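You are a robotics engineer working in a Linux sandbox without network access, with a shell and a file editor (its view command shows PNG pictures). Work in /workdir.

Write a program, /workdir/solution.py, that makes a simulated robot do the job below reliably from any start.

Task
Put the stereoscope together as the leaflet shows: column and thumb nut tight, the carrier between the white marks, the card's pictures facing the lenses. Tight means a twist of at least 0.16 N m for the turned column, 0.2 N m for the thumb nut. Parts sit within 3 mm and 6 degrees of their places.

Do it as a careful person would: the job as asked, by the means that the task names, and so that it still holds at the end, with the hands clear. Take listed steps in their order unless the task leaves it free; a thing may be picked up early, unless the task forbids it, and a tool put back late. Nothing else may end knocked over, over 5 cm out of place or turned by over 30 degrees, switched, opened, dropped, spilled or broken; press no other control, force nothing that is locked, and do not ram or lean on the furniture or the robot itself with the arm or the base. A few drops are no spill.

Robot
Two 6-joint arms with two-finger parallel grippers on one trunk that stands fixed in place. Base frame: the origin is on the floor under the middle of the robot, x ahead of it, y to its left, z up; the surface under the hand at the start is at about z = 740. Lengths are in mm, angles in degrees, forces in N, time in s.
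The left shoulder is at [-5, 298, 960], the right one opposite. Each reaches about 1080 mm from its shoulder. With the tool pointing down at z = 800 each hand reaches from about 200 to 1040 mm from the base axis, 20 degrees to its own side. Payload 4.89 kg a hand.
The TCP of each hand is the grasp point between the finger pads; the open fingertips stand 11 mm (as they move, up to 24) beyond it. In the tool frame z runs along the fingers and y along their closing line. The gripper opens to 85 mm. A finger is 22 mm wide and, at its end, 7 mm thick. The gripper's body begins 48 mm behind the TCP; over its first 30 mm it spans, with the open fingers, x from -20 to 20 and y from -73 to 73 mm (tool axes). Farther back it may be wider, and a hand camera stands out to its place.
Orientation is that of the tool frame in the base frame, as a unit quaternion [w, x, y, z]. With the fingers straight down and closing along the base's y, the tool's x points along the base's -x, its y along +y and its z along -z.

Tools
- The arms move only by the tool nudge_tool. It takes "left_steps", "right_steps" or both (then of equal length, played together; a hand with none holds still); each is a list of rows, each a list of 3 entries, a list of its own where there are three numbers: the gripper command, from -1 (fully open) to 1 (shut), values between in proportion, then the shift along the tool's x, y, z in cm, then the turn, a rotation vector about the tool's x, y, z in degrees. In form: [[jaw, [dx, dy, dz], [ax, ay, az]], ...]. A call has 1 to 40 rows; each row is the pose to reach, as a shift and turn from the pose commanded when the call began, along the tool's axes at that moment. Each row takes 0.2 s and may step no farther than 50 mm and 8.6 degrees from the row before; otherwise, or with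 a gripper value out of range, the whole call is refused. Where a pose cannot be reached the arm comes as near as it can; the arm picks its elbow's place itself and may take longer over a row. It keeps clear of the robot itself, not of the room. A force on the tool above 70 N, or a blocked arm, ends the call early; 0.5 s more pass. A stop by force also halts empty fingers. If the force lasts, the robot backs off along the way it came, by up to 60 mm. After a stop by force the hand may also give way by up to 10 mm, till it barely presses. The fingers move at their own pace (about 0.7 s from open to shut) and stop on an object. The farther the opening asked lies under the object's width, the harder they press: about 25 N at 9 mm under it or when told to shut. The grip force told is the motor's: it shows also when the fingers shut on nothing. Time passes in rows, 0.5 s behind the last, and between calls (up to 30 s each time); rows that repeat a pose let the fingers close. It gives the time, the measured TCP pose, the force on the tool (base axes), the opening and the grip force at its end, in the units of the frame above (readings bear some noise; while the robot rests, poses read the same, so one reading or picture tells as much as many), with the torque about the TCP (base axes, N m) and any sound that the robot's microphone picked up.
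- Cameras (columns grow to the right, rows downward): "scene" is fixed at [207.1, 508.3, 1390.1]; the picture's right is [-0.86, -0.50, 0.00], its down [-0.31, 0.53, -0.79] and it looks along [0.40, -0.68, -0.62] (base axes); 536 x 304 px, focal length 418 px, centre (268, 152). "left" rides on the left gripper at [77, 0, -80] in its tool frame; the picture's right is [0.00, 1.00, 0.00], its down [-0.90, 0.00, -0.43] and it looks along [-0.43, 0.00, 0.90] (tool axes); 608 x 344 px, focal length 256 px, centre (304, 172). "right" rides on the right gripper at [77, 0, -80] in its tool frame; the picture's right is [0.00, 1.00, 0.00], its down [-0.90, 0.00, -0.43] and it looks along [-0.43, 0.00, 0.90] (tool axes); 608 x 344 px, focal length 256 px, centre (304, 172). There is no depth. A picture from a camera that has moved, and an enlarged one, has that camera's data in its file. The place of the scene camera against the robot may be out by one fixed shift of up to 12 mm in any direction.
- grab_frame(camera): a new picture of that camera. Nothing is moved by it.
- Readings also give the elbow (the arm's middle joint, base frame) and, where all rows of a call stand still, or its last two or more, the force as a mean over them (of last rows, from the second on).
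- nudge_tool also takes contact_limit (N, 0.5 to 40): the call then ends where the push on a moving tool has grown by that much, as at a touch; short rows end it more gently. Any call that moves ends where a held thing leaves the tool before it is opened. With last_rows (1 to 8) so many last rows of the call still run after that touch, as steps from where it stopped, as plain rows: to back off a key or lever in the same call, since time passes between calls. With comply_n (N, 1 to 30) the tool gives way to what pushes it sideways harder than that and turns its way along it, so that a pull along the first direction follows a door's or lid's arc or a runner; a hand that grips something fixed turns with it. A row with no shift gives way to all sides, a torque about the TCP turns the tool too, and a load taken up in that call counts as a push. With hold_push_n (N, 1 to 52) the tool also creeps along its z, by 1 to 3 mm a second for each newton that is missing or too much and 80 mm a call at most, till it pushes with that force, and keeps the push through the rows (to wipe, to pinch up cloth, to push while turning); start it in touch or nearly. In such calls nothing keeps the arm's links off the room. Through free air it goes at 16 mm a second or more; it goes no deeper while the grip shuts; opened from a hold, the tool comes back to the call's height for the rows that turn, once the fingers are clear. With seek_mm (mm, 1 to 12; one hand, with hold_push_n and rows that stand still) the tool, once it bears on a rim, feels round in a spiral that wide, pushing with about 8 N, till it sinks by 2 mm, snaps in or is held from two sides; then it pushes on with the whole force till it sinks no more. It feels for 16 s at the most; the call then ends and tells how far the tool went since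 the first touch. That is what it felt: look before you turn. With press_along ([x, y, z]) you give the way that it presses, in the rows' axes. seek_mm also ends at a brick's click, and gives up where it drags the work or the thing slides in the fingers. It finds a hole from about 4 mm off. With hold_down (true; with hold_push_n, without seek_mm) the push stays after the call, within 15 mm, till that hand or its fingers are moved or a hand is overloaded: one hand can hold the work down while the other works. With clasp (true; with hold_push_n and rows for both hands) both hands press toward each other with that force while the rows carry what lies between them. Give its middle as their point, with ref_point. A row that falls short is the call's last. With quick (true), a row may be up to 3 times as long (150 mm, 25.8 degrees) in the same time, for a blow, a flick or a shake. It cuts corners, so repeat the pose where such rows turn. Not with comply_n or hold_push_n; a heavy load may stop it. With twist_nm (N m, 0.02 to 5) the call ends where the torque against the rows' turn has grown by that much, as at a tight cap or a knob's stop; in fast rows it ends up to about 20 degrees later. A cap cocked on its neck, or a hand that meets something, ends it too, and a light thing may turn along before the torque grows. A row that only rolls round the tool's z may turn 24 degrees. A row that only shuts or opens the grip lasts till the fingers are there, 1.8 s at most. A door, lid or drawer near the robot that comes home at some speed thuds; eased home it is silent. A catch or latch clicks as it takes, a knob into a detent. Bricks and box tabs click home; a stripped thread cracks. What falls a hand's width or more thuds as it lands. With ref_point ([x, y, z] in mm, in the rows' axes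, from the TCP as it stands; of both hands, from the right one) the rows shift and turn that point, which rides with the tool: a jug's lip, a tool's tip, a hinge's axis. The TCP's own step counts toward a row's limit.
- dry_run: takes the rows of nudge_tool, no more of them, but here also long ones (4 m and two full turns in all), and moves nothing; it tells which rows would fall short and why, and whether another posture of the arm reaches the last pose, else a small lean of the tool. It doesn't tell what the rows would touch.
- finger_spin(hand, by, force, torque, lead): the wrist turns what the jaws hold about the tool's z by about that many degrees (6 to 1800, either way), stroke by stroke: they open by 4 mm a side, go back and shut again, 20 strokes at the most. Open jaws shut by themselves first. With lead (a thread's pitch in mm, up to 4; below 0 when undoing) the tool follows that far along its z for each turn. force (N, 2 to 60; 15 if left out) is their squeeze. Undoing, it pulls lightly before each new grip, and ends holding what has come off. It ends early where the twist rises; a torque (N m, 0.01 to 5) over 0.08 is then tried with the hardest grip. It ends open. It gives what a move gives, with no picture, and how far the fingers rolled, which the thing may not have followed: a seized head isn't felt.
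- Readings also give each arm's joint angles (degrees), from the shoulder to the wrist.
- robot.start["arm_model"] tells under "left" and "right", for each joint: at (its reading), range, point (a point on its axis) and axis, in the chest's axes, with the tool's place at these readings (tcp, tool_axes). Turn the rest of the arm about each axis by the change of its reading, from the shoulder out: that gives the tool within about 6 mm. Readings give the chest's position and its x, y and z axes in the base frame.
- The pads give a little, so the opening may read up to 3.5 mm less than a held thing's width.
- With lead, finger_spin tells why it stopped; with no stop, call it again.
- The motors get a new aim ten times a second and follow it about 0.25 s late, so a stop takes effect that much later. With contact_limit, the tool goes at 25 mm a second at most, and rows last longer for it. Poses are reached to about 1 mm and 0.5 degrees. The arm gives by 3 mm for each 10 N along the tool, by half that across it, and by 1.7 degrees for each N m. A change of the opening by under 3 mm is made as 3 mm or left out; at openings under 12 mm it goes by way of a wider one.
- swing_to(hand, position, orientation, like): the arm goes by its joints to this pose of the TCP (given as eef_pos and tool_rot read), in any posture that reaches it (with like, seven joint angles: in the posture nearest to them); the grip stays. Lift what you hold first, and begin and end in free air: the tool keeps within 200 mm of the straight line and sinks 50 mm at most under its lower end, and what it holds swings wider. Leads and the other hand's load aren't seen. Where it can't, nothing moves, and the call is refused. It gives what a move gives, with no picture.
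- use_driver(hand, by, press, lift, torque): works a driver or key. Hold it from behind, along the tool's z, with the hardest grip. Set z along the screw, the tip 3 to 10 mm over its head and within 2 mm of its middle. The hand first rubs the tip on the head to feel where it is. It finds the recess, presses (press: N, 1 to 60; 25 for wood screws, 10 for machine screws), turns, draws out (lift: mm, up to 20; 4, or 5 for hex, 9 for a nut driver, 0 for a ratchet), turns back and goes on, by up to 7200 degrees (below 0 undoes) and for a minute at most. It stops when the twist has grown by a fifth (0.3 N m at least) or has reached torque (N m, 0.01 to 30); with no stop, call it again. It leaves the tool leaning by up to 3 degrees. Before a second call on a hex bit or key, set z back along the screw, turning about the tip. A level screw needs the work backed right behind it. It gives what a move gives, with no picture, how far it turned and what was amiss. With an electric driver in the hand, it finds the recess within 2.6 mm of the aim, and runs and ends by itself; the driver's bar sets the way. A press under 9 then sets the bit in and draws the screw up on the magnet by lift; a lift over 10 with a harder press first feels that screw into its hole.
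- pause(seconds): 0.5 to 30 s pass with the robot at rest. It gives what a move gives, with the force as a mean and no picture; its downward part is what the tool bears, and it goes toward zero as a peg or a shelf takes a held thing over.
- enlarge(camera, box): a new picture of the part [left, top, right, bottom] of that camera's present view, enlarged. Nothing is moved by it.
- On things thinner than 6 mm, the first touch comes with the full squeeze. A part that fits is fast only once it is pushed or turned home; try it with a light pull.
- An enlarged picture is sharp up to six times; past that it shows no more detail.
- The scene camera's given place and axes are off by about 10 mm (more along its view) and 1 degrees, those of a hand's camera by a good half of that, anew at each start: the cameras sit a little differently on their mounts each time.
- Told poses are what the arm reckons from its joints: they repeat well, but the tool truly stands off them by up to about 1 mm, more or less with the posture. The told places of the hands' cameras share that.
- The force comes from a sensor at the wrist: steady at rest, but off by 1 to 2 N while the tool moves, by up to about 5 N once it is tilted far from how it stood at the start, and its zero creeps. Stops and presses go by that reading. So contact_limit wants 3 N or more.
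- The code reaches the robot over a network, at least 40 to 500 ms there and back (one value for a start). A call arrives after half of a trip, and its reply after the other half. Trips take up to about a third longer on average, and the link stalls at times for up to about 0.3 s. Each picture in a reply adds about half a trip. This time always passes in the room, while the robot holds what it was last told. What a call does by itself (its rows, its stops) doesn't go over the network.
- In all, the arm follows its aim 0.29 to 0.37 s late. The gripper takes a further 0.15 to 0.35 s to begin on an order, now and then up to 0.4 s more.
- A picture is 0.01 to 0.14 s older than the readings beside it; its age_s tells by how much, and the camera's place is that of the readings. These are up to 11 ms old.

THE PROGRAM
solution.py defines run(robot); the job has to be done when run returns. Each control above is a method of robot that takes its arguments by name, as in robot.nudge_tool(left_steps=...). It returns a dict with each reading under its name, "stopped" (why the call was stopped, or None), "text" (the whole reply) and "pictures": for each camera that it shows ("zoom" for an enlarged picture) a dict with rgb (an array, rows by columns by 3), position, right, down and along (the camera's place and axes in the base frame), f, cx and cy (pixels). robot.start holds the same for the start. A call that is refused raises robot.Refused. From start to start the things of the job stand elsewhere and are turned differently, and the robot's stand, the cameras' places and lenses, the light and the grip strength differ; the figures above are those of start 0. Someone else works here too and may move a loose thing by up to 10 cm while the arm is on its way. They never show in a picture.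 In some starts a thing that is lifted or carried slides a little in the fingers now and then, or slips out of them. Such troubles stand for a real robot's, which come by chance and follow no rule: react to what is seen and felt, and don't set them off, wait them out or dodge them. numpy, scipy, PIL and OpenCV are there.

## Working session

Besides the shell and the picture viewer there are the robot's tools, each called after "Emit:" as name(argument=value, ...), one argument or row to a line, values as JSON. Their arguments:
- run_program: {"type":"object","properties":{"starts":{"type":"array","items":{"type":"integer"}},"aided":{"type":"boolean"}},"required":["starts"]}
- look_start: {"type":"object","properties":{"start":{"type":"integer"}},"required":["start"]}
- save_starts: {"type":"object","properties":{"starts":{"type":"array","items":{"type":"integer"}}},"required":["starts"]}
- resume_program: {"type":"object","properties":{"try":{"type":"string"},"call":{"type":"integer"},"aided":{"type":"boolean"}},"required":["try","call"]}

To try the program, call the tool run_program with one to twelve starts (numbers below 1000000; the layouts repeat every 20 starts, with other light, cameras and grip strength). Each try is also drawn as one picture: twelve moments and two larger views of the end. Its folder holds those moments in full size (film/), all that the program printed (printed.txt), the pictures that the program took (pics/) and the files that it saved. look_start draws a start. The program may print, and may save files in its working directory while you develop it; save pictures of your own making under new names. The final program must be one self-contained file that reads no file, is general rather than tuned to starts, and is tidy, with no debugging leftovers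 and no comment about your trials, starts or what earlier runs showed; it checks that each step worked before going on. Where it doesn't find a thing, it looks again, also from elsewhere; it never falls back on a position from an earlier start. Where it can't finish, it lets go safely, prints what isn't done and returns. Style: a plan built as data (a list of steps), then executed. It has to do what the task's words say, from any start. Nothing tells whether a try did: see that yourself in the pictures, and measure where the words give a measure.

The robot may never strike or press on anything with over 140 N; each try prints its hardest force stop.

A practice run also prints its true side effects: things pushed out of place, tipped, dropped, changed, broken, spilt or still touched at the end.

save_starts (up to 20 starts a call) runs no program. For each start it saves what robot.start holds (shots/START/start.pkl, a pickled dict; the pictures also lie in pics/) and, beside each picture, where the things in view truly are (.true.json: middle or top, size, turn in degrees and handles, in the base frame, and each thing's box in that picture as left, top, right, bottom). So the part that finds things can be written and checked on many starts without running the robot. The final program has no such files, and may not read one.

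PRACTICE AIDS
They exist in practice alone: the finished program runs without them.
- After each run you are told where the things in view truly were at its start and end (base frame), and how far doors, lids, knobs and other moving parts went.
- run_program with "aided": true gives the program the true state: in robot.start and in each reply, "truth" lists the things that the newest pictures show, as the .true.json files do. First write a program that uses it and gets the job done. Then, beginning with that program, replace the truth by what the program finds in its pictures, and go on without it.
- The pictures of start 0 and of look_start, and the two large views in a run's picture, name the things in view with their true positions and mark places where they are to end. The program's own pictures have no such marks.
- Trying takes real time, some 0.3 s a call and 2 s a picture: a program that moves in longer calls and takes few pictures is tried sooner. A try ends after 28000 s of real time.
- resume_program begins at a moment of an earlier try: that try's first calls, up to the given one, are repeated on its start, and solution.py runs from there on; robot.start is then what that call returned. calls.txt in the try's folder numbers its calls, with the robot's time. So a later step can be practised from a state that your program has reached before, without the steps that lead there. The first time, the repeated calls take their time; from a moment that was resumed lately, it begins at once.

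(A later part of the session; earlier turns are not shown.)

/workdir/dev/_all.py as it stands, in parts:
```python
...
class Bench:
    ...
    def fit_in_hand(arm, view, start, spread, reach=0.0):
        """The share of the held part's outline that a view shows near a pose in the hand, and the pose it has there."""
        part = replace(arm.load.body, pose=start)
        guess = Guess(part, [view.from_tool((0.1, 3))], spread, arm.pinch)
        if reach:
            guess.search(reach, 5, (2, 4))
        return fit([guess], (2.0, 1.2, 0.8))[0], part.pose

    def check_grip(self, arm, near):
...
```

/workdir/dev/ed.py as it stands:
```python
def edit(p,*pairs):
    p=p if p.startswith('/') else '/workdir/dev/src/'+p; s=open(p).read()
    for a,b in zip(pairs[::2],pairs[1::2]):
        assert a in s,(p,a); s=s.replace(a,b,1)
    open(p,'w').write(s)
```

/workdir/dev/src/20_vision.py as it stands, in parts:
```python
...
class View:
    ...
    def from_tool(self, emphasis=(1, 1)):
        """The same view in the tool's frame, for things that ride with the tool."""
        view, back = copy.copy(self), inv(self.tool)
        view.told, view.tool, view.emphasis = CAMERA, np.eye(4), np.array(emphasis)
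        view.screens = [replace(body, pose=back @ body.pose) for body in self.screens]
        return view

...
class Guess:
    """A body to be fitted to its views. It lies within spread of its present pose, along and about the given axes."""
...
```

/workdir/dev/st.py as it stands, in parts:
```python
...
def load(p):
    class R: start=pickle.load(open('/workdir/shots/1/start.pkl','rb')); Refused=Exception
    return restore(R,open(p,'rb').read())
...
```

```bash
cd /workdir; cat dev/ed.py; cat > /tmp/p9.py <<'EOF'
exec(open('/workdir/dev/ed.py').read())
edit('50_bench',
'''        """The share of the held part's outline that a view shows near a pose in the hand, and the pose it has there."""
        part = replace(arm.load.body, pose=start)
        guess = Guess(part, [view.from_tool((0.1, 3))], spread, arm.pinch)
''',
'''        """The share of the held part's outline that a view shows near a pose in the hand, and the pose it has there.

        A slide shows in the edges that run across the picture; the hood and the card have too few of those.
        """
        part = replace(arm.load.body, pose=start)
        guess = Guess(part, [view.from_tool((1, 1) if part.kind in ('hood', 'card') else (0.1, 3))], spread, arm.pinch)
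''')
EOF
python3 /tmp/p9.py; python3 dev/t8.py 032_start59 032_start45 032_start46 031_start52 027_start47
```

```text
def edit(p,*pairs):
    p=p if p.startswith('/') else '/workdir/dev/src/'+p; s=open(p).read()
    for a,b in zip(pairs[::2],pairs[1::2]):
        assert a in s,(p,a); s=s.replace(a,b,1)
    open(p,'w').write(s)
start59 column  0.67 0.0/-0.0/0     0.1/-0.1/0     0.1/-0.1/0     0.1/-0.1/0     0.1/-0.1/0     0.1/-0.1/0     0.1/-0.1/0    
start59 rail    0.69 0.0/-0.0/0     0.0/2.0/0      0.0/0.3/0      0.0/0.2/0      0.0/0.3/0      0.1/0.1/0      0.1/0.1/0     
start59 nut     0.87 0.0/0.0/0      0.1/-0.1/1     0.1/-0.1/0     0.0/-0.0/0     0.1/-0.1/0     0.2/-0.1/1     0.2/-0.1/1    
start59 hood    0.64 0.0/-0.0/0     0.0/2.0/0      0.0/0.1/0      0.1/0.3/0      0.1/22.0/0     2.7/1.1/4      0.5/0.3/1     
start59 hood    0.60 0.0/0.0/0      0.0/2.0/0      0.0/4.0/0      0.0/1.0/0      1.5/22.1/5     2.7/1.1/4      7.9/2.8/12    
start59 board   0.73 0.0/0.0/0      0.4/0.3/0      0.4/0.3/0      0.4/0.4/0      0.4/0.3/0      0.4/0.3/0      0.4/0.3/0     
start59 lens    0.76 0.0/0.0/0      0.4/-0.2/0     0.4/-0.2/0     0.4/-0.1/0     0.4/-0.2/0     0.4/-0.2/0     0.4/-0.2/0    
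start59 lens    0.49 0.0/0.0/0      1.2/-0.0/1     1.2/0.0/1      1.1/0.1/1      10.3/16.7/15   1.2/-0.0/1     1.2/-0.0/1    
start59 fin     0.74 0.0/0.0/0      0.0/-0.0/0     0.0/-0.0/0     0.0/-0.0/0     0.0/-0.0/0     0.1/-0.1/0     0.1/-0.1/0    
start59 carrier 0.62 0.0/0.0/0      0.8/-0.5/2     0.7/-0.3/2     1.1/-1.3/2     0.7/-0.3/2     1.1/-0.6/3     1.0/-0.5/3    
start59 card    0.43 0.0/0.0/0      0.0/2.0/0      0.0/4.0/0      0.1/10.0/0     0.1/22.0/0     5.1/1.2/4      15.0/3.6/12   
start45 column  0.74 0.0/0.0/0      0.2/0.1/0      0.2/0.1/0      0.2/0.1/0      0.2/0.1/0      0.2/0.1/0      0.2/0.1/0     
start45 rail    0.65 0.0/-0.0/0     0.0/2.0/0      0.0/-0.2/1     0.0/-0.1/0     0.0/-0.2/0     0.1/-0.2/1     0.1/-0.2/1    
start45 nut     0.86 0.0/-0.0/0     0.1/-0.2/0     0.0/-0.2/0     0.0/-0.2/0     0.0/-0.2/0     0.1/-0.2/0     0.1/-0.2/1    
start45 hood    0.61 T              T              T              T              T              T              T             
start45 board   0.65 0.0/0.0/0      0.1/0.0/0      0.1/0.0/0      0.1/0.1/0      0.1/-0.0/0     0.1/-0.0/0     0.1/-0.0/0    
start45 lens    0.75 0.0/-0.0/0     0.7/-0.2/1     0.7/-0.1/1     0.6/-0.0/1     0.7/-0.1/1     0.7/-0.2/1     0.7/-0.2/1    
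start45 lens    0.48 0.0/0.0/0      1.2/-0.4/1     1.1/-0.3/1     1.1/-0.3/1     16.5/12.8/24   1.2/-0.4/1     9.1/-8.3/9    
start45 fin     0.80 0.0/-0.0/0     0.1/-0.2/0     0.1/-0.2/0     0.1/-0.1/0     0.1/-0.2/0     0.1/-0.2/0     0.1/-0.2/0    
start45 carrier 0.66 0.0/0.0/0      0.1/-0.5/0     0.1/-0.4/0     2.8/12.7/15    0.3/14.2/9     0.7/-0.4/2     4.2/9.3/13    
start45 card    0.48 0.0/-0.0/0     0.0/2.0/0      0.0/4.0/0      0.0/10.0/0     0.1/22.0/0     5.1/1.1/4      15.0/3.4/12   
start46 column  0.74 0.0/-0.0/0     0.1/-0.1/0     0.1/-0.0/0     0.1/-0.0/0     0.1/-0.0/0     0.1/-0.1/0     0.1/-0.0/0    
start46 rail    0.78 0.0/0.0/0      0.0/0.4/0      0.0/0.4/0      0.0/0.5/0      0.0/0.4/0      0.0/0.5/0      0.0/0.5/0     
start46 nut     0.85 0.0/-0.0/0     0.1/0.1/1      0.1/0.1/1      0.0/0.2/1      0.1/0.1/1      0.2/0.1/1      0.2/0.1/1     
start46 hood    0.60 T              T              T              T              0.0/22.0/0     T              T             
start46 board   0.85 0.0/-0.0/0     0.1/-0.0/0     0.1/-0.0/0     0.1/-0.0/0     0.1/-0.0/0     0.1/-0.0/0     0.2/-0.1/0    
start46 board   0.73 0.0/0.0/0      0.1/-0.0/0     0.1/-0.0/0     0.0/0.0/0      0.1/-0.0/0     0.1/-0.0/0     0.1/-0.0/0    
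start46 lens    0.52 0.0/0.0/0      0.2/-0.1/0     0.2/-0.1/0     0.2/-0.1/0     11.8/13.4/17   0.2/-0.1/0     0.2/-0.1/0    
start46 lens    0.53 0.0/0.0/0      0.4/0.1/0      0.4/0.1/0      0.4/0.1/0      0.4/0.1/0      0.4/0.1/0      0.4/0.1/0     
start46 fin     0.83 0.0/0.0/0      0.4/0.7/1      0.4/0.6/1      0.4/0.6/1      0.4/0.6/1      0.4/0.6/1      0.4/0.6/1     
start46 carrier 0.80 0.0/0.0/0      0.0/0.0/0      0.0/0.0/0      0.0/0.0/0      0.0/0.0/0      0.0/0.0/0      0.0/0.0/0     
start46 card    0.53 0.0/-0.0/0     0.0/2.0/0      0.0/4.0/0      0.0/10.0/0     0.1/22.0/0     5.0/3.2/4      14.4/9.6/12   
start52 column  0.64 0.0/-0.0/0     0.2/0.1/0      0.1/0.1/0      0.1/0.1/0      0.1/0.1/0      0.5/0.1/1      0.5/0.1/1     
start52 column  0.81 0.0/0.0/0      0.1/0.2/0      0.1/0.2/0      0.1/0.2/0      0.1/0.2/0      0.1/0.2/0      0.1/0.2/0     
start52 rail    0.87 0.0/0.0/0      0.0/-0.3/0     0.0/-0.3/0     0.0/-0.3/0     0.0/-0.3/0     0.1/-0.3/0     0.1/-0.3/0    
start52 nut     0.88 0.0/0.0/0      0.1/0.0/0      0.0/0.0/0      0.0/0.0/0      0.0/0.0/0      0.6/1.0/4      0.2/-0.0/1    
start52 hood    0.55 0.0/0.0/0      0.2/0.1/0      0.2/0.1/0      0.1/0.1/0      0.0/22.0/0     2.7/1.1/4      7.7/-0.6/12   
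start52 board   0.87 0.0/0.0/0      0.1/0.0/0      0.1/0.0/0      0.1/0.0/0      0.1/0.0/0      0.1/0.0/0      0.1/0.0/0     
start52 lens    0.50 0.0/0.0/0      1.1/-0.3/1     1.1/-0.3/1     1.1/-0.3/1     8.2/10.3/12    1.2/-0.4/1     1.2/-0.4/1    
start52 lens    0.52 0.0/0.0/0      0.8/-0.2/1     0.7/-0.2/1     0.7/-0.2/1     0.8/-0.2/1     1.1/-0.4/1     6.9/-5.5/7    
start52 fin     0.88 0.0/-0.0/0     0.0/-0.1/0     0.0/-0.1/0     0.0/-0.1/0     0.0/-0.1/0     0.0/-0.1/0     0.6/-1.3/1    
start52 carrier 0.77 0.0/0.0/0      0.0/-0.1/0     0.0/-0.1/0     0.0/-0.1/0     0.0/-0.1/0     0.0/-0.1/0     0.1/-0.1/0    
start52 card    0.55 0.0/-0.0/0     0.0/2.0/0      0.0/4.0/0      0.1/10.0/0     0.1/22.0/0     5.1/1.1/4      15.0/3.4/12   
start47 column  0.72 0.0/0.0/0      0.1/0.1/0      0.1/0.1/0      0.1/0.1/0      0.1/0.1/0      0.9/-0.0/1     0.9/-0.0/1    
start47 column  0.72 0.0/0.0/0      0.1/-0.2/0     0.1/-0.2/0     0.1/-0.2/0     0.1/-0.2/0     0.1/-0.2/0     0.1/-0.2/0    
start47 rail    0.87 0.0/0.0/0      0.1/-0.9/1     0.1/-0.8/1     0.0/-0.7/1     0.1/-0.8/1     0.1/-1.2/1     0.1/-1.1/1    
start47 nut     0.88 0.0/0.0/0      0.1/-0.0/1     0.1/0.0/1      0.0/0.1/1      0.1/0.0/1      0.2/-0.1/1     0.3/-0.1/2    
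start47 hood    0.44 0.0/0.0/0      0.4/-0.0/0     0.3/-0.0/0     0.2/0.1/0      1.0/29.5/2     0.4/-0.1/0     10.6/8.7/12   
start47 board   0.73 0.0/0.0/0      0.4/-0.1/0     0.4/-0.1/0     0.4/-0.1/0     0.4/-0.1/0     0.4/-0.1/0     0.4/-0.1/0    
start47 lens    0.73 0.0/0.0/0      0.8/0.1/1      0.8/0.2/1      0.7/0.3/1      0.8/0.2/1      0.8/0.1/1      0.8/0.1/1     
start47 lens    0.54 0.0/0.0/0      0.5/0.2/0      0.4/0.2/0      0.4/0.1/0      16.5/12.9/24   0.4/0.2/0      0.4/0.2/0     
start47 fin     0.85 0.0/-0.0/0     0.1/-0.0/0     0.1/-0.0/0     0.1/-0.0/0     0.1/-0.0/0     0.1/-0.0/0     0.7/-1.3/1    
start47 carrier 0.67 0.0/-0.0/0     0.1/-0.1/0     0.1/-0.1/0     0.0/10.0/0     0.1/-0.1/0     0.8/-0.4/2     1.1/-0.4/3    
start47 card    0.52 0.0/-0.0/0     0.0/2.0/0      0.0/4.0/0      0.0/10.0/0     0.1/22.0/0     5.1/1.2/4      15.0/3.7/12   Traceback (most recent call last):
  File "/tmp/p9.py", line 2, in <module>
    edit('50_bench',
    ~~~~^^^^^^^^^^^^
    '''        """The share of the held part's outline that a view shows near a pose in the hand, and the pose it has there."""
    ^^^^^^^^^^^^^^^^^^^^^^^^^^^^^^^^^^^^^^^^^^^^^^^^^^^^^^^^^^^^^^^^^^^^^^^^^^^^^^^^^^^^^^^^^^^^^^^^^^^^^^^^^^^^^^^^^^^^^^^^^^^
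    ...<8 lines>...
            guess = Guess(part, [view.from_tool((1, 1) if part.kind in ('hood', 'card') else (0.1, 3))], spread, arm.pinch)
            ^^^^^^^^^^^^^^^^^^^^^^^^^^^^^^^^^^^^^^^^^^^^^^^^^^^^^^^^^^^^^^^^^^^^^^^^^^^^^^^^^^^^^^^^^^^^^^^^^^^^^^^^^^^^^^^
    ''')
    ^^^^
  File "<string>", line 2, in edit
FileNotFoundError: [Errno 2] No such file or directory: '/workdir/dev/src/50_bench'
```

```bash
cd /workdir; sed -i "s/edit('50_bench',/edit('50_bench.py',/" /tmp/p9.py; python3 /tmp/p9.py; python3 dev/t8.py 032_start59 032_start45 032_start46 031_start52 027_start47 | grep -E "hood|card"
```

```text
start59 hood    0.76 0.0/-0.0/0     0.1/-0.0/0     0.0/-0.0/0     1.0/1.0/2      0.1/0.2/0      0.1/0.0/0      0.3/0.1/0     
start59 hood    0.73 0.0/0.0/0      0.6/0.2/1      0.5/0.2/1      0.4/0.1/1      0.5/0.2/1      0.7/0.3/1      2.9/2.3/4     
start59 card    0.70 0.0/0.0/0      0.0/2.0/0      0.0/4.0/0      0.1/10.0/0     0.1/22.0/0     5.1/1.2/4      15.0/3.6/12   
start45 hood    0.70 0.0/0.0/0      0.3/0.0/0      0.3/0.1/0      0.2/0.1/0      0.3/0.1/0      0.2/0.1/0      0.1/0.3/0     
start45 card    0.78 0.0/-0.0/0     0.0/2.0/0      0.0/4.0/0      0.0/10.0/0     0.1/22.0/0     5.1/1.1/4      15.0/3.4/12   
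start46 hood    0.74 0.0/-0.0/0     0.3/0.2/0      0.3/0.2/0      0.2/0.2/0      0.3/0.2/0      0.4/0.2/1      0.4/0.2/1     
start46 card    0.71 0.0/-0.0/0     0.0/2.0/0      0.0/4.0/0      0.0/10.0/0     0.1/22.0/0     5.2/-1.0/4     15.7/-2.8/12  
start52 hood    0.67 0.0/0.0/0      0.2/0.2/0      0.2/0.2/0      0.5/0.7/1      0.1/0.3/0      2.7/1.1/4      0.3/0.0/0     
start52 card    0.83 0.0/-0.0/0     0.0/2.0/0      0.0/4.0/0      0.1/10.0/0     0.1/22.0/0     5.1/1.1/4      15.0/3.4/12   
start47 hood    0.59 0.0/0.0/0      0.5/-0.3/1     0.5/-0.3/1     0.5/-0.2/1     3.8/5.0/7      0.5/-0.3/1     0.5/-0.3/1    
start47 card    0.83 0.0/-0.0/0     0.0/2.0/0      0.0/4.0/0      0.0/10.0/0     0.1/22.0/0     5.1/1.2/4      15.0/3.7/12   
```

```bash
cd /workdir; cat dev/fk.sh; cat dev/sum.sh; cat dev/mk.py; cat dev/harness.py; python3 dev/mk.py -o /tmp/sol.py; timeout 560 dev/fk.sh 13 19
```

```text
#!/bin/bash
# fk.sh layouts...  (two at a time)
cp /tmp/sol.py /tmp/sol_$$.py
printf '%s\n' "$@" | xargs -P ${P:-2} -I{} sh -c "rm -rf /tmp/fake{}; OMP_NUM_THREADS=1 timeout 1500 python3 /workdir/dev/fake.py {} /tmp/sol_$$.py > /tmp/f{}.txt 2>&1"
for n in "$@"; do tail -n 12 /tmp/f$n.txt; done
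#!/bin/bash
# short digest of a run's log
grep -v "^    call" $1/log.txt | grep "lower\|feel\|fits.*False\|====\|####\|grip#\|stages\|drag\|bearing\|take:" | cut -c1-${W:-215} | sed 's/  */ /g; s/-0\. /0 /g; s/ 0\. / 0 /g'
# mk.py [-o out] [experiment.py ...] [state.pkl]  -> solution.py ; mk.py final
import sys,glob,pickle
a=sys.argv[1:]; out='/workdir/solution.py'
if a[:1]==['-o']: out=a[1]; a=a[2:]
s=''.join(open(f).read() for f in sorted(glob.glob('/workdir/dev/src/[0-9]*.py')))
if a!=['final']:
    s+=open('/workdir/dev/harness.py').read()
    for f in a: s+=open(f).read() if f.endswith('.py') else f'\nBLOB={open(f,"rb").read()!r}\n'
open(out,'w').write(s); compile(s,'s','exec')

# ---- development harness ----
import pickle, time, os
from PIL import Image
np.set_printoptions(precision=2,suppress=True,linewidth=170)
_print=print; LOGF=open('log.txt','w')
def log(*a): _print(*a,file=LOGF,flush=True)
def print(*a): _print(*a); log('####',*a)
def overlay(view,bodies,label=''):
    im=(255*(view.rgb/255.)**0.7).astype(np.uint8)
    for b in bodies:
        t=Trace(view,b,1.0)
        if not t.count: continue
        m,tr=t.match(np.zeros(t.count),max(.5,1/t.scale))
        for p,w in zip(t.pixels,tr/t.weight):
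            cv2.circle(im,tuple(int(round(v*16)) for v in p),12,(0,255,0) if w>.4 else (255,0,255),-1,cv2.LINE_AA,4)
    im=im[::-1,::-1].copy(); cv2.putText(im,label,(3,14),0,0.5,(255,255,0),1)
    return im
COUNT=[0,0]; QUIET=[0]
def _save(view,body,share):
    COUNT[0]+=1; Image.fromarray(overlay(view,[body],f'{COUNT[0]} c{COUNT[1]} {body.kind} {share:.2f}')).save(f'fit{COUNT[0]:03d}.jpg',quality=88); return f'#{COUNT[0]}'
TRUTH=[[]]
TNAME={'foot':'iron foot','rail':'slide rail','hood':'eye hood','board':'lens board','lens':'framed lens','fin':'dividing fin','carrier':'card carrier','card':'stereo card','column':'turned column','nut':'thumb nut','holder':'slotted holder','leaflet':'leaflet'}
def _true(b):
    ts=[t for t in TRUTH[0] if t['name']==TNAME[b.kind]]
    return min(ts,key=lambda t:norm(b.middle-t['centre'])) if ts else None
def _at(b):
    t=_true(b); return f'at={b.pose[:3,3].round(1)} yaw={heading(b.pose[:3,0]):.1f} tilt={angle(b.pose[:3,2],UP):.1f}'+(f" ERR={(b.middle-t['centre']).round(1)} T{t['yaw']:.0f}/{t['tilt']}" if t else '')
def _inhand(arm):
    b=replace(arm.load.body,pose=arm.pose@arm.load.grip); t=_true(b)
    return f" TRUE-in-tool={apply(inv(arm.pose),t['centre']).round(1)} est={apply(arm.load.grip,b.shape.middle).round(1)} T{t['yaw']:.0f}/{t['tilt']} est{heading(b.pose[:3,0]):.0f}/{angle(b.pose[:3,2],UP):.0f}" if t else ''
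_confirm=confirm
def confirm(body,views,spread,reach=6.0):
    old=body.pose
    try: _confirm(body,views,spread,reach)
    finally:
        a,b=edge_share(body,views),edge_share(body,views[-1:]); log(f'  confirm{_save(views[-1],body,b)} {body.kind} n={len(views)} {a:.2f} last={b:.2f} d={to_vector(inv(old)@body.pose).round(1)} {_at(body)}')
_examine=examine
def examine(body,views,*a,**k):
    f=_examine(body,views,*a,**k)
    log(f'  examine{_save(views[-1].without(body),f.body,f.edges) if len(views)<6 else ""} {body.kind} n={len(views)} e={f.edges:.2f} c={f.colours:.2f}{f" facing={facing(f.body,[v.without(body) for v in views]):.2f}" if body.kind=="card" else ""} d={to_vector(inv(body.pose)@f.body.pose).round(1)} {_at(f.body)}'); return f
_cg=Bench.check_grip
def _check_grip(self,arm,near):
    old=arm.load.seen
    try: return _cg(self,arm,near)
    finally:
        v=LAST[0].from_tool(); v.screens=v.screens[-1:]; b=replace(arm.load.body,pose=arm.load.seen); sh=edge_share(b,[v])
        log(f'  grip{_save(v,b,sh)} {b.kind} share={sh:.2f}/{arm.load.share:.2f} change={to_vector(inv(old)@arm.load.seen).round(1)} seen-grip={to_vector(inv(arm.load.grip)@arm.load.seen).round(1)}'+_inhand(arm))
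Bench.check_grip=_check_grip
def _wrap(cls,name,show):
    f=getattr(cls,name); static=isinstance(cls.__dict__[name],staticmethod)
    def g(*a,**k):
        t=time.process_time(); r=f(*a,**k); log(f'  {name}:',show(r,*a),f'cpu={time.process_time()-t:.1f}' if time.process_time()-t>2 else ''); return r
    setattr(cls,name,staticmethod(g) if static else g)
_wrap(Bench,'lower',lambda r,arm,seat,d:f'{r:.1f} {to_vector(inv(seat)@arm.pose@arm.load.grip).round(1)}')
_wrap(Bench,'feel',lambda r,arm,seat:f'{r:.1f} {to_vector(inv(seat)@arm.pose@arm.load.grip).round(1)}')
_wrap(Bench,'take',lambda r,s,p,g,*a:f'{g.arm.side} {g.hold.point} reach {g.hold.reach} lean {angle(g.tool[:3,2],-UP):.0f} cost {g.cost:.2f} opening {g.arm.opening} share {g.arm.load.share:.2f}'+_inhand(g.arm))
_wrap(Bench,'calibrate',lambda r,s,a:f'{a.side} {to_vector(a.mount.pose)} {[round(edge_share(g.body,g.views),2) for g in a.pads]}')
_wrap(Job,'survey',lambda r,s:f'wall {s.room.wall} mount {to_vector(s.right.mount.pose)}')
_wrap(Job,'choose_bearing',lambda r,s:r)
_wrap(Job,'follow_rail',lambda r,s,v:_at(s.bodies['rail']))
_wrap(Job,'fits',lambda r,s,st,*a:f'{st.part} {r} {to_vector(inv(s.own_seat(st))@s.bodies[st.part].pose).round(1)}')
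_wrap(Room,'drag',lambda r,s,p:f'{r[0].side} at {r[1][:3,3].round()} z {r[1][:3,2]} way {r[2]}')
_wrap(Job,'stages',lambda r,*a:f'{len(r)} {[(round(heading(p[:3,1])),round(angle(p[:3,2],UP))) for p in r]}')
_wrap(Arm,'weigh',lambda r,*a:r)
_wrap(Room,'rolls',lambda r,*a:r)
_call=Link.call
def _logged(self,control,**k):
    r=_call(self,control,**k); COUNT[1]+=1; TRUTH[0]=r.get('truth') or TRUTH[0]
    if control not in('enlarge','grab_frame'):
        side='left' if 'left_steps' in k or k.get('hand')=='left' else 'right'
        opt={a:b for a,b in k.items() if not a.endswith('_steps') and a not in('ref_point','press_along')}
        extra=[l for l in r['text'].split('\n') if any(w in l.lower() for w in('sound','thud','click','crack','heard'))]
        log(f"    call{COUNT[1]} t={r['time_s']} {side[0]} {'' if control=='nudge_tool' else control} {opt} pos={r[side+'_eef_pos']} F={r[side+'_wrist_force']} T={r[side+'_ft_torque'][2]} o={r[side+'_opening']} {(r['stopped'] or '')[:90]} {extra or ''}")
    return r
Link.call=_logged
_picture=Arm.picture
def _lpic(self,*a,**k):
    v=LAST[0]=_picture(self,*a,**k); TCPS[COUNT[1]]=(self.side,v.tool,self.opening,v.mount.pose,v.mount.table); pickle.dump(TCPS,open('tcps.pkl','wb')); return v
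LAST=[None]; TCPS={}; Arm.picture=_lpic
def snapshot(b,label):
    st=dict(start=dict(arm_model=b.link.robot.start['arm_model']),bodies={k:(v.kind,v.pose) for k,v in b.bodies.items()},wall=b.room.wall,back=b.room.back,fences=[f.pose for f in b.room.fences],count=list(COUNT),done=[s.part for s in b.done],bearing=b.bearing,
        arms={a.side:dict(mount=a.mount.pose,table=a.mount.table,aim=a.aim,pads=bool(a.pads),load=a.load and dict(name=[k for k,v in b.bodies.items() if v is a.load.body][0],hold=HOLDS[a.load.body.kind].index(a.load.hold),rest=(a.load.origin,a.load.free,a.load.grip,a.load.seen,a.load.share))) for a in b.room.arms})
    pickle.dump(st,open(f'state_{COUNT[1]:03d}_{label.replace(" ","")}.pkl','wb'))
_perform=Job.perform
def _lperform(self,step):
    log('=====',step.part,'t',self.link.readings['time_s'],'call',COUNT[1]); snapshot(self,step.part)
    try: return _perform(self,step)
    except Trouble: snapshot(self,'trouble'); raise
Job.perform=_lperform
_inspect=Job.inspect
def _linspect(self):
    log('===== inspect t',self.link.readings['time_s'],'call',COUNT[1]); snapshot(self,'inspect'); _inspect(self)
Job.inspect=_linspect
def restore(robot,blob):
    st=pickle.loads(blob); pic=dict(rgb=np.full((344,608,3),100,np.uint8),right=[0,1,0],down=[.9026,0,.4306],along=[.4306,0,-.9026],f=255.5,cx=304,cy=172)
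    robot.start=dict(st['start'],**{k:v for k,v in robot.start.items() if k!='pictures'},pictures=dict(left=pic,right=pic))
    b=Job(robot); COUNT[:]=st['count']; b.room.wall,b.room.back,b.room.fences=st['wall'],st['back'],[Body(NEIGHBOURS,p) for p in st['fences']]
    b.bodies.update({k:Body(SHAPES[kind],pose,kind) for k,(kind,pose) in st['bodies'].items()}); b.done=[STEPS[k] for k in st['done']]; b.bearing=st['bearing']; b.surveyed=True
    for a in b.room.arms:
        s=st['arms'][a.side]; a.mount.pose,a.mount.table,a.aim=s['mount'],s['table'],s['aim']
        if s['pads']: a.pads=[Guess(Body(SHAPES['nut'],np.eye(4)),[],FREE)]
        if s['load']: p=b.bodies[s['load']['name']]; a.load=Load(p,HOLDS[p.kind][s['load']['hold']],*s['load']['rest'])
    return b
The stereoscope is put together.
FAKE END 13 placed 10 sim 697 calls 354 pics 117 cpu 100 []
The stereoscope is put together.
FAKE END 19 placed 10 sim 748 calls 377 pics 124 cpu 108 []
```

```bash
cd /workdir; python3 dev/mk.py; cp -r dev/src /tmp/src_b3
```

```text
(no output)
```

Emit:
run_program(
  starts=[60,63,64,68],
  aided=true,
)

```text
start 60: the program ran to its end; ended at 1024 s after 437 calls; force stops 0; side effects: none; picture: runs/033_start60/film.png
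truly, at the start (base frame, mm): iron foot middle [546.0, -131.0, 759.0], turned -17.0 degrees; slide rail middle [773.0, -330.0, 751.0], turned 94.0 degrees; eye hood middle [465.0, 4.0, 771.0], turned -102.0 degrees; lens board middle [716.0, 164.0, 777.0], turned -14.0 degrees; framed lens middle [634.0, -351.0, 779.0], turned -4.0 degrees; framed lens middle [629.0, -441.0, 779.0], turned -4.0 degrees; dividing fin middle [509.0, 150.0, 770.0], turned 17.0 degrees; card carrier middle [732.0, -47.0, 769.0], turned 130.0 degrees; stereo card middle [702.0, -400.0, 790.0], turned -4.0 degrees; turned column middle [522.0, -286.0, 756.0], turned -145.0 degrees; thumb nut middle [561.0, -418.0, 747.0], turned -113.0 degrees; new wheel middle [555.0, 325.0, 764.0], turned -90.0 degrees; peg board middle [630.0, 325.0, 752.0], turned -90.0 degrees; corroded wheel middle [705.0, 325.0, 764.0], turned -90.0 degrees; slotted holder middle [667.0, -398.0, 748.0], turned -94.0 degrees
truly, at the end (base frame, mm): iron foot middle [546.0, -131.0, 759.0], turned -18.0 degrees; slide rail middle [550.0, -122.0, 871.0], turned 68.0 degrees; eye hood middle [502.0, -241.0, 903.0], turned 68.0 degrees; lens board middle [514.0, -210.0, 909.0], turned -112.0 degrees; framed lens middle [485.0, -198.0, 925.0], turned 68.0 degrees; framed lens middle [542.0, -222.0, 925.0], turned 68.0 degrees; dividing fin middle [527.0, -180.0, 902.0], turned 68.0 degrees; card carrier middle [584.0, -38.0, 889.0], turned 68.0 degrees; stereo card middle [584.0, -38.0, 929.0], turned 68.0 degrees; turned column middle [546.0, -131.0, 825.0], turned -147.0 degrees; thumb nut middle [546.0, -131.0, 879.0], turned 49.0 degrees; new wheel middle [555.0, 325.0, 764.0], turned -90.0 degrees
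The stereoscope is put together.

start 63: the program ran to its end; ended at 1283 s after 587 calls; force stops 0; side effects: none; picture: runs/033_start63/film.png
truly, at the start (base frame, mm): iron foot middle [620.0, -138.0, 759.0], turned -173.0 degrees; slide rail middle [805.0, -185.0, 751.0], turned -94.0 degrees; eye hood middle [405.0, 22.0, 771.0], turned 138.0 degrees; lens board middle [601.0, -28.0, 777.0], turned 91.0 degrees; framed lens middle [650.0, -341.0, 779.0], turned -5.0 degrees; framed lens middle [643.0, -431.0, 779.0], turned -5.0 degrees; dividing fin middle [629.0, 55.0, 770.0], turned 24.0 degrees; card carrier middle [735.0, 98.0, 769.0], turned -5.0 degrees; stereo card middle [716.0, -392.0, 790.0], turned -5.0 degrees; turned column middle [485.0, -239.0, 799.0], turned -104.0 degrees; thumb nut middle [619.0, -238.0, 747.0], turned 64.0 degrees; slotted holder middle [681.0, -389.0, 748.0], turned -95.0 degrees; new wheel middle [555.0, 325.0, 764.0], turned -90.0 degrees; peg board middle [630.0, 325.0, 752.0], turned -90.0 degrees; corroded wheel middle [705.0, 325.0, 764.0], turned -90.0 degrees
truly, at the end (base frame, mm): iron foot middle [638.0, -156.0, 759.0], turned -164.0 degrees; slide rail middle [629.0, -156.0, 871.0], turned -178.0 degrees; eye hood middle [758.0, -151.0, 903.0], turned -178.0 degrees; lens board middle [724.0, -153.0, 909.0], turned -178.0 degrees; framed lens middle [723.0, -122.0, 925.0], turned -178.0 degrees; dividing fin middle [692.0, -154.0, 902.0], turned 2.0 degrees; card carrier middle [541.0, -160.0, 889.0], turned 2.0 degrees; stereo card middle [671.0, -388.0, 757.0], turned 175.0 degrees; turned column middle [638.0, -156.0, 825.0], turned 69.0 degrees; thumb nut middle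 [638.0, -156.0, 879.0], turned -147.0 degrees; knurled nut middle [610.0, 502.0, 831.0], turned -90.0 degrees; new wheel middle [555.0, 325.0, 764.0], turned -90.0 degrees
hood: the rail is not where it was
lens 1: the right arm was stopped (stopped in row 13 (right hand): the held thing left the tool; the commanded pose is now the measured one)
card: the carrier is not where it was
card: there is no way to get at the card
card: there is no way to get at the card
card: there is no way to get at the card
card: there is no way to get at the card
card: there is no way to get at the card
card: there is no way to get at the card
card: there is no way to get at the card
card: there is no way to get at the card
card: there is no way to get at the card
Not done: card

start 64: the program ran to its end; ended at 943 s after 414 calls; force stops 0; side effects: none; picture: runs/033_start64/film.png
truly, at the start (base frame, mm): iron foot middle [608.0, -160.0, 759.0], turned 177.0 degrees; slide rail middle [853.0, -179.0, 751.0], turned -93.0 degrees; eye hood middle [552.0, -28.0, 771.0], turned -58.0 degrees; lens board middle [670.0, 114.0, 777.0], turned 129.0 degrees; framed lens middle [697.0, -420.0, 779.0], turned -4.0 degrees; framed lens middle [690.0, -509.0, 779.0], turned -4.0 degrees; dividing fin middle [764.0, -116.0, 770.0], turned 8.0 degrees; card carrier middle [770.0, 99.0, 769.0], turned 0.0 degrees; stereo card middle [763.0, -470.0, 790.0], turned -4.0 degrees; turned column middle [478.0, -252.0, 799.0], turned -58.0 degrees; thumb nut middle [594.0, -304.0, 747.0], turned -115.0 degrees; slotted holder middle [728.0, -467.0, 748.0], turned -94.0 degrees; new wheel middle [605.0, 275.0, 764.0], turned -90.0 degrees; peg board middle [680.0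, 275.0, 752.0], turned -90.0 degrees; corroded wheel middle [755.0, 275.0, 764.0], turned -90.0 degrees
truly, at the end (base frame, mm): iron foot middle [608.0, -159.0, 759.0], turned 176.0 degrees; slide rail middle [618.0, -163.0, 871.0], turned -25.0 degrees; eye hood middle [501.0, -109.0, 903.0], turned -25.0 degrees; lens board middle [532.0, -124.0, 909.0], turned 155.0 degrees; framed lens middle [545.0, -95.0, 925.0], turned 155.0 degrees; framed lens middle [519.0, -151.0, 925.0], turned 155.0 degrees; dividing fin middle [560.0, -137.0, 902.0], turned -25.0 degrees; card carrier middle [699.0, -202.0, 889.0], turned -26.0 degrees; stereo card middle [701.0, -201.0, 929.0], turned -26.0 degrees; turned column middle [608.0, -159.0, 825.0], turned 104.0 degrees; thumb nut middle [608.0, -159.0, 879.0], turned 56.0 degrees; knurled nut middle [660.0, 452.0, 831.0], turned -90.0 degrees; escape wheel middle [651.0, 487.0, 805.0], turned -90.0 degrees; dial bridge middle [660.0, 540.0, 830.0], turned -90.0 degrees; new wheel middle [605.0, 275.0, 764.0], turned -90.0 degrees
fin: the right arm was stopped (stopped in row 13 (right hand): the held thing left the tool; the commanded pose is now the measured one)
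carrier: the carrier is not where it was
The stereoscope is put together.

start 68: the program ran to its end; ended at 1013 s after 445 calls; force stops 0; side effects: none; picture: runs/033_start68/film.png
truly, at the start (base frame, mm): iron foot middle [787.0, -195.0, 759.0], turned 48.0 degrees; slide rail middle [918.0, -179.0, 751.0], turned -92.0 degrees; eye hood middle [605.0, 52.0, 771.0], turned 105.0 degrees; lens board middle [623.0, -123.0, 777.0], turned -67.0 degrees; framed lens middle [741.0, -373.0, 779.0], turned -20.0 degrees; framed lens middle [711.0, -457.0, 779.0], turned -20.0 degrees; dividing fin middle [784.0, -70.0, 770.0], turned -95.0 degrees; card carrier middle [781.0, 99.0, 769.0], turned -21.0 degrees; stereo card middle [792.0, -439.0, 790.0], turned -20.0 degrees; turned column middle [619.0, -314.0, 799.0], turned -122.0 degrees; thumb nut middle [571.0, -397.0, 747.0], turned -72.0 degrees; new wheel middle [655.0, 325.0, 764.0], turned -90.0 degrees; peg board middle [730.0, 325.0, 752.0], turned -90.0 degrees
truly, at the end (base frame, mm): iron foot middle [788.0, -202.0, 759.0], turned 42.0 degrees; slide rail middle [795.0, -196.0, 871.0], turned 35.0 degrees; eye hood middle [690.0, -270.0, 903.0], turned 38.0 degrees; lens board middle [718.0, -251.0, 909.0], turned -145.0 degrees; framed lens middle [700.0, -226.0, 925.0], turned -146.0 degrees; framed lens middle [735.0, -277.0, 925.0], turned -145.0 degrees; dividing fin middle [744.0, -232.0, 902.0], turned -145.0 degrees; card carrier middle [869.0, -144.0, 889.0], turned -145.0 degrees; stereo card middle [868.0, -144.0, 929.0], turned 35.0 degrees; turned column middle [788.0, -202.0, 825.0], turned 61.0 degrees; thumb nut middle [788.0, -202.0, 879.0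], turned 89.0 degrees
hood: the rail is not where it was
lens 1: the fingertips met nothing to slide
The stereoscope is put together.
```

```bash
cd /workdir; W=200 dev/sum.sh runs/033_start63
```

```text
===== column t 39.3 call 23
 take: right (0, 0, 75) reach 18 lean 0 cost 0.01 opening 29.2 share 0.76 TRUE-in-tool=[-0.3 -0.2 22. ] est=[ 0.1 0 22. ] T-104/0 est15/0 
 grip#6 column share=0.74/0.76 change=[0. 0 0. 0 0. 0.] seen-grip=[ 0.1 0 -0.7 0.1 0.1 0 ] TRUE-in-tool=[ 0.4 0.4 22.5] est=[ 0.1 0 22. ] T55/0 est174/0
 lower: 3.6 [-0.3 0 3.6 0 0.2 0 ] 
===== rail t 152.8 call 63
 choose_bearing: 180.0 cpu=25.6
 take: right (12, 0, 8) reach 5.5 lean 0 cost 0.40 opening 32.0 share 0.88 TRUE-in-tool=[-1.6 -0.4 14.6] est=[-1.6 0 14.6] T-94/0 est-94/0 
 grip#14 rail share=0.88/0.88 change=[ 0 0 0 0 0 -0.] seen-grip=[-0.2 0 0.3 0 0.1 0.2] TRUE-in-tool=[-1.8 0 14.3] est=[-1.6 0 14.6] T-180/0 est-180/0
 lower: -0.1 [-0.2 -0.1 -0.1 0.1 0 0.2] 
===== nut t 227.2 call 90
 take: right (0, 0, 9) reach 5.5 lean 0 cost 0.16 opening 26.9 share 0.89 TRUE-in-tool=[-0.3 -0.1 20.6] est=[ 0.1 0 20.6] T64/0 est13/0 
 grip#22 nut share=0.88/0.89 change=[ 0 0 0 0. 0 -0.] seen-grip=[ 1.5 0 -0.6 -0.1 -1.2 0 ] TRUE-in-tool=[-0.2 0.4 21.1] est=[ 0.1 0 20.6] T-135/1 est174/0
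 lower: 7.6 [-0.4 -0.2 7.6 -0.1 0.2 -0.3] 
===== hood t 359.9 call 146
 take: right (0, 0, 60) reach 26 lean 0 cost 0.14 opening 46.5 share 0.69 TRUE-in-tool=[ 0.7 0.3 24.8] est=[ 0.4 0 25.1] T137/0 est137/0 
 grip#30 hood share=0.66/0.69 change=[ 0.9 3.8 -19.4 3.6 -0.4 -0.6] seen-grip=[0 -0.2 0.9 -0.5 -0.1 0 ] TRUE-in-tool=[ 2.7 2.3 44. ] est=[ 2.2 0.7 44.6] T173/5 est174/3
#### hood: the rail is not where it was
 grip#32 hood share=0.66/0.69 change=[ 0 0. 0 0 0 -0.] seen-grip=[0 -0.2 0.9 -0.5 -0.1 0 ] TRUE-in-tool=[ 2.1 2.1 44.4] est=[ 2.2 0.7 44.6] T138/4 est137/0
 lower: 0.8 [-0.8 0.3 0.8 0.1 0.4 0 ] 
===== hood t 445.2 call 194
 take: right (0, 0, 60) reach 14 lean 0 cost 0.37 opening 46.7 share 0.68 TRUE-in-tool=[ 0.5 0 36.8] est=[ 0.1 0 37. ] T138/0 est138/0 
 grip#37 hood share=0.73/0.68 change=[-0.2 1. -9.7 1.2 0.4 0.1] seen-grip=[-0.2 0.2 0.4 0.4 0 -0.3] TRUE-in-tool=[ 0.8 -0.1 46.7] est=[ 0.5 0 46.8] T-177/2 est-176/2
 lower: 0.3 [0.1 0.2 0.3 0 0.1 0.1] 
===== board t 501.3 call 219
 take: right (0, 0, 69) reach 5 lean 0 cost 0.31 opening 14.0 share 0.75 TRUE-in-tool=[-0.3 0 51.2] est=[0 0 51.2] T91/0 est91/0 
 grip#45 board share=0.80/0.75 change=[ 0.1 0 -5.5 0 0 -0.1] seen-grip=[-0.2 -0.1 0.1 -0.3 0.2 0 ] TRUE-in-tool=[-0.3 -0.1 56.8] est=[-0.1 0 56.7] T-177/0 est-177/0
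 lower: 0.1 [-0.2 0.5 0.1 0.3 0.3 0.2] 
===== lens 1 t 553.5 call 244
 take: right (0, 0, 60) reach 11 lean 0 cost 0.50 opening 6.0 share 0.78 TRUE-in-tool=[ 0.1 -0.3 40.5] est=[-0.2 0 40.5] T-5/0 est-5/0 
 grip#53 lens share=0.77/0.78 change=[0. 0 0. 0 0. 0.] seen-grip=[ 0 -0.1 0 -0.5 0 0 ] TRUE-in-tool=[ -2.3 -26. 259.8] est=[-0.2 0 40.5] T26/0 est45/0
#### lens 1: the right arm was stopped (stopped in row 13 (right hand): the held thing left the tool; the commanded pose is now the measured one)
===== lens 1 t 607.7 call 278
 take: right (0, 0, 60) reach 4 lean 12 cost 1.29 opening 6.0 share 0.78 TRUE-in-tool=[-5.2 0.3 46.9] est=[-5.6 0 46.8] T-6/0 est174/0 
 grip#58 lens share=0.80/0.78 change=[0 0 0. 0 0 0.] seen-grip=[ 0 0.1 -0.1 0 0 0 ] TRUE-in-tool=[-5.3 -0.4 47. ] est=[-5.6 0 46.8] T3/0 est-177/0
 lower: -0.1 [ 0.5 0.4 -0.1 0.1 -0.3 -0.1] 
===== lens 2 t 676.3 call 305
 take: right (0, 0, 60) reach 11 lean 0 cost 0.50 opening 6.0 share 0.17 TRUE-in-tool=[ 0.1 -0.3 24.5] est=[-0.3 0 40.5] T25/0 est25/0 
 grip#66 lens share=0.84/0.17 change=[ 0 0. 0 0 0 -0.] seen-grip=[ 0 0. 0 -0.1 0 0 ] TRUE-in-tool=[ 0 0.2 40.7] est=[-0.3 0 40.5] T-177/0 est-177/0
 lower: 0.2 [0 0.4 0.2 0.1 0.1 -0.2] 
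===== fin t 727.6 call 330
 take: right (0, 0, 46) reach 12 lean 0 cost 0.00 opening 6.0 share 0.82 TRUE-in-tool=[-0.2 0.1 28.7] est=[ 0.1 0 28.7] T24/0 est24/0 
 grip#74 fin share=0.90/0.82 change=[ 0 0. 0 0. 0 -0.] seen-grip=[0 0 0.1 0 -0.1 0 ] TRUE-in-tool=[ 0.4 0.4 28.2] est=[ 0.1 0 28.7] T3/0 est3/0
 lower: 8.3 [ 1.1 0.1 8.3 0 -0.3 -0.4] 
 lower: 9.9 [-0.5 0.3 9.9 0.2 0 0.1] 
 lower: 0.1 [ 0.3 -0.3 0.1 -0.2 -0.1 0.1] 
===== carrier t 785.9 call 365
 take: right (0, 0, 19) reach 4.5 lean 0 cost 0.36 opening 22.1 share 0.72 TRUE-in-tool=[-0.7 0.3 9.9] est=[-0.5 0 9.9] T-5/0 est175/0 
 grip#82 carrier share=0.84/0.72 change=[ 0 0. 0 0 0 0.] seen-grip=[ 0 -0.3 -0.1 -0.4 0.1 -0.1] TRUE-in-tool=[-1. 0.2 10.3] est=[-0.5 0 9.9] T3/0 est-177/0
 lower: 0.1 [ 0 -0.2 0.1 0.3 0.2 -0.3] 
===== card t 837.2 call 393
 take: right (0, 0, 78) reach 10 lean 0 cost 0.34 opening 2.1 share 0.82 TRUE-in-tool=[-0.1 0 47.2] est=[-0.2 0 47.7] T-5/1 est-5/0 
 grip#90 card share=0.78/0.82 change=[ 0 0. 0 0. 0 -0.] seen-grip=[ 0 0.3 0.3 0.2 0 -0.1] TRUE-in-tool=[-0.5 -0.3 52.6] est=[-0.2 0 47.7] T-177/0 est-177/0
 lower: 10.4 [-0.2 0 10.4 0.1 0 0.2] 
 feel: 10.4 [-2.5 -1.3 10.4 -0.3 -0.2 -0.6] 
 grip#92 card share=0.78/0.82 change=[ 0 0. 0 0. 0 -0.] seen-grip=[ 0 0.3 0.3 0.2 0 -0.1] TRUE-in-tool=[-0.6 -0.4 58.1] est=[-0.2 0 47.7] T-177/0 est-177/0
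#### card: the carrier is not where it was
 grip#94 card share=0.85/0.82 change=[ 0 0. 0 0. 0 -0.] seen-grip=[ 0 0.3 0.3 0.2 0 -0.1] TRUE-in-tool=[-0.3 0.3 62.1] est=[-0.2 0 47.7] T-5/0 est-5/0
===== card t 961.2 call 450
 stages: 0 [] 
#### card: there is no way to get at the card
===== card t 998.3 call 467
 stages: 0 [] 
#### card: there is no way to get at the card
===== card t 1033.0 call 484
 stages: 0 [] 
#### card: there is no way to get at the card
===== card t 1067.0 call 501
 stages: 0 [] 
#### card: there is no way to get at the card
===== card t 1108.0 call 518
 stages: 0 [] 
#### card: there is no way to get at the card
===== card t 1148.2 call 535
 stages: 0 [] 
#### card: there is no way to get at the card
===== card t 1188.8 call 552
 stages: 0 [] 
#### card: there is no way to get at the card
===== card t 1228.2 call 569
 stages: 0 [] 
#### card: there is no way to get at the card
===== card t 1268.4 call 586
 stages: 0 [] 
#### card: there is no way to get at the card
#### Not done: card
```

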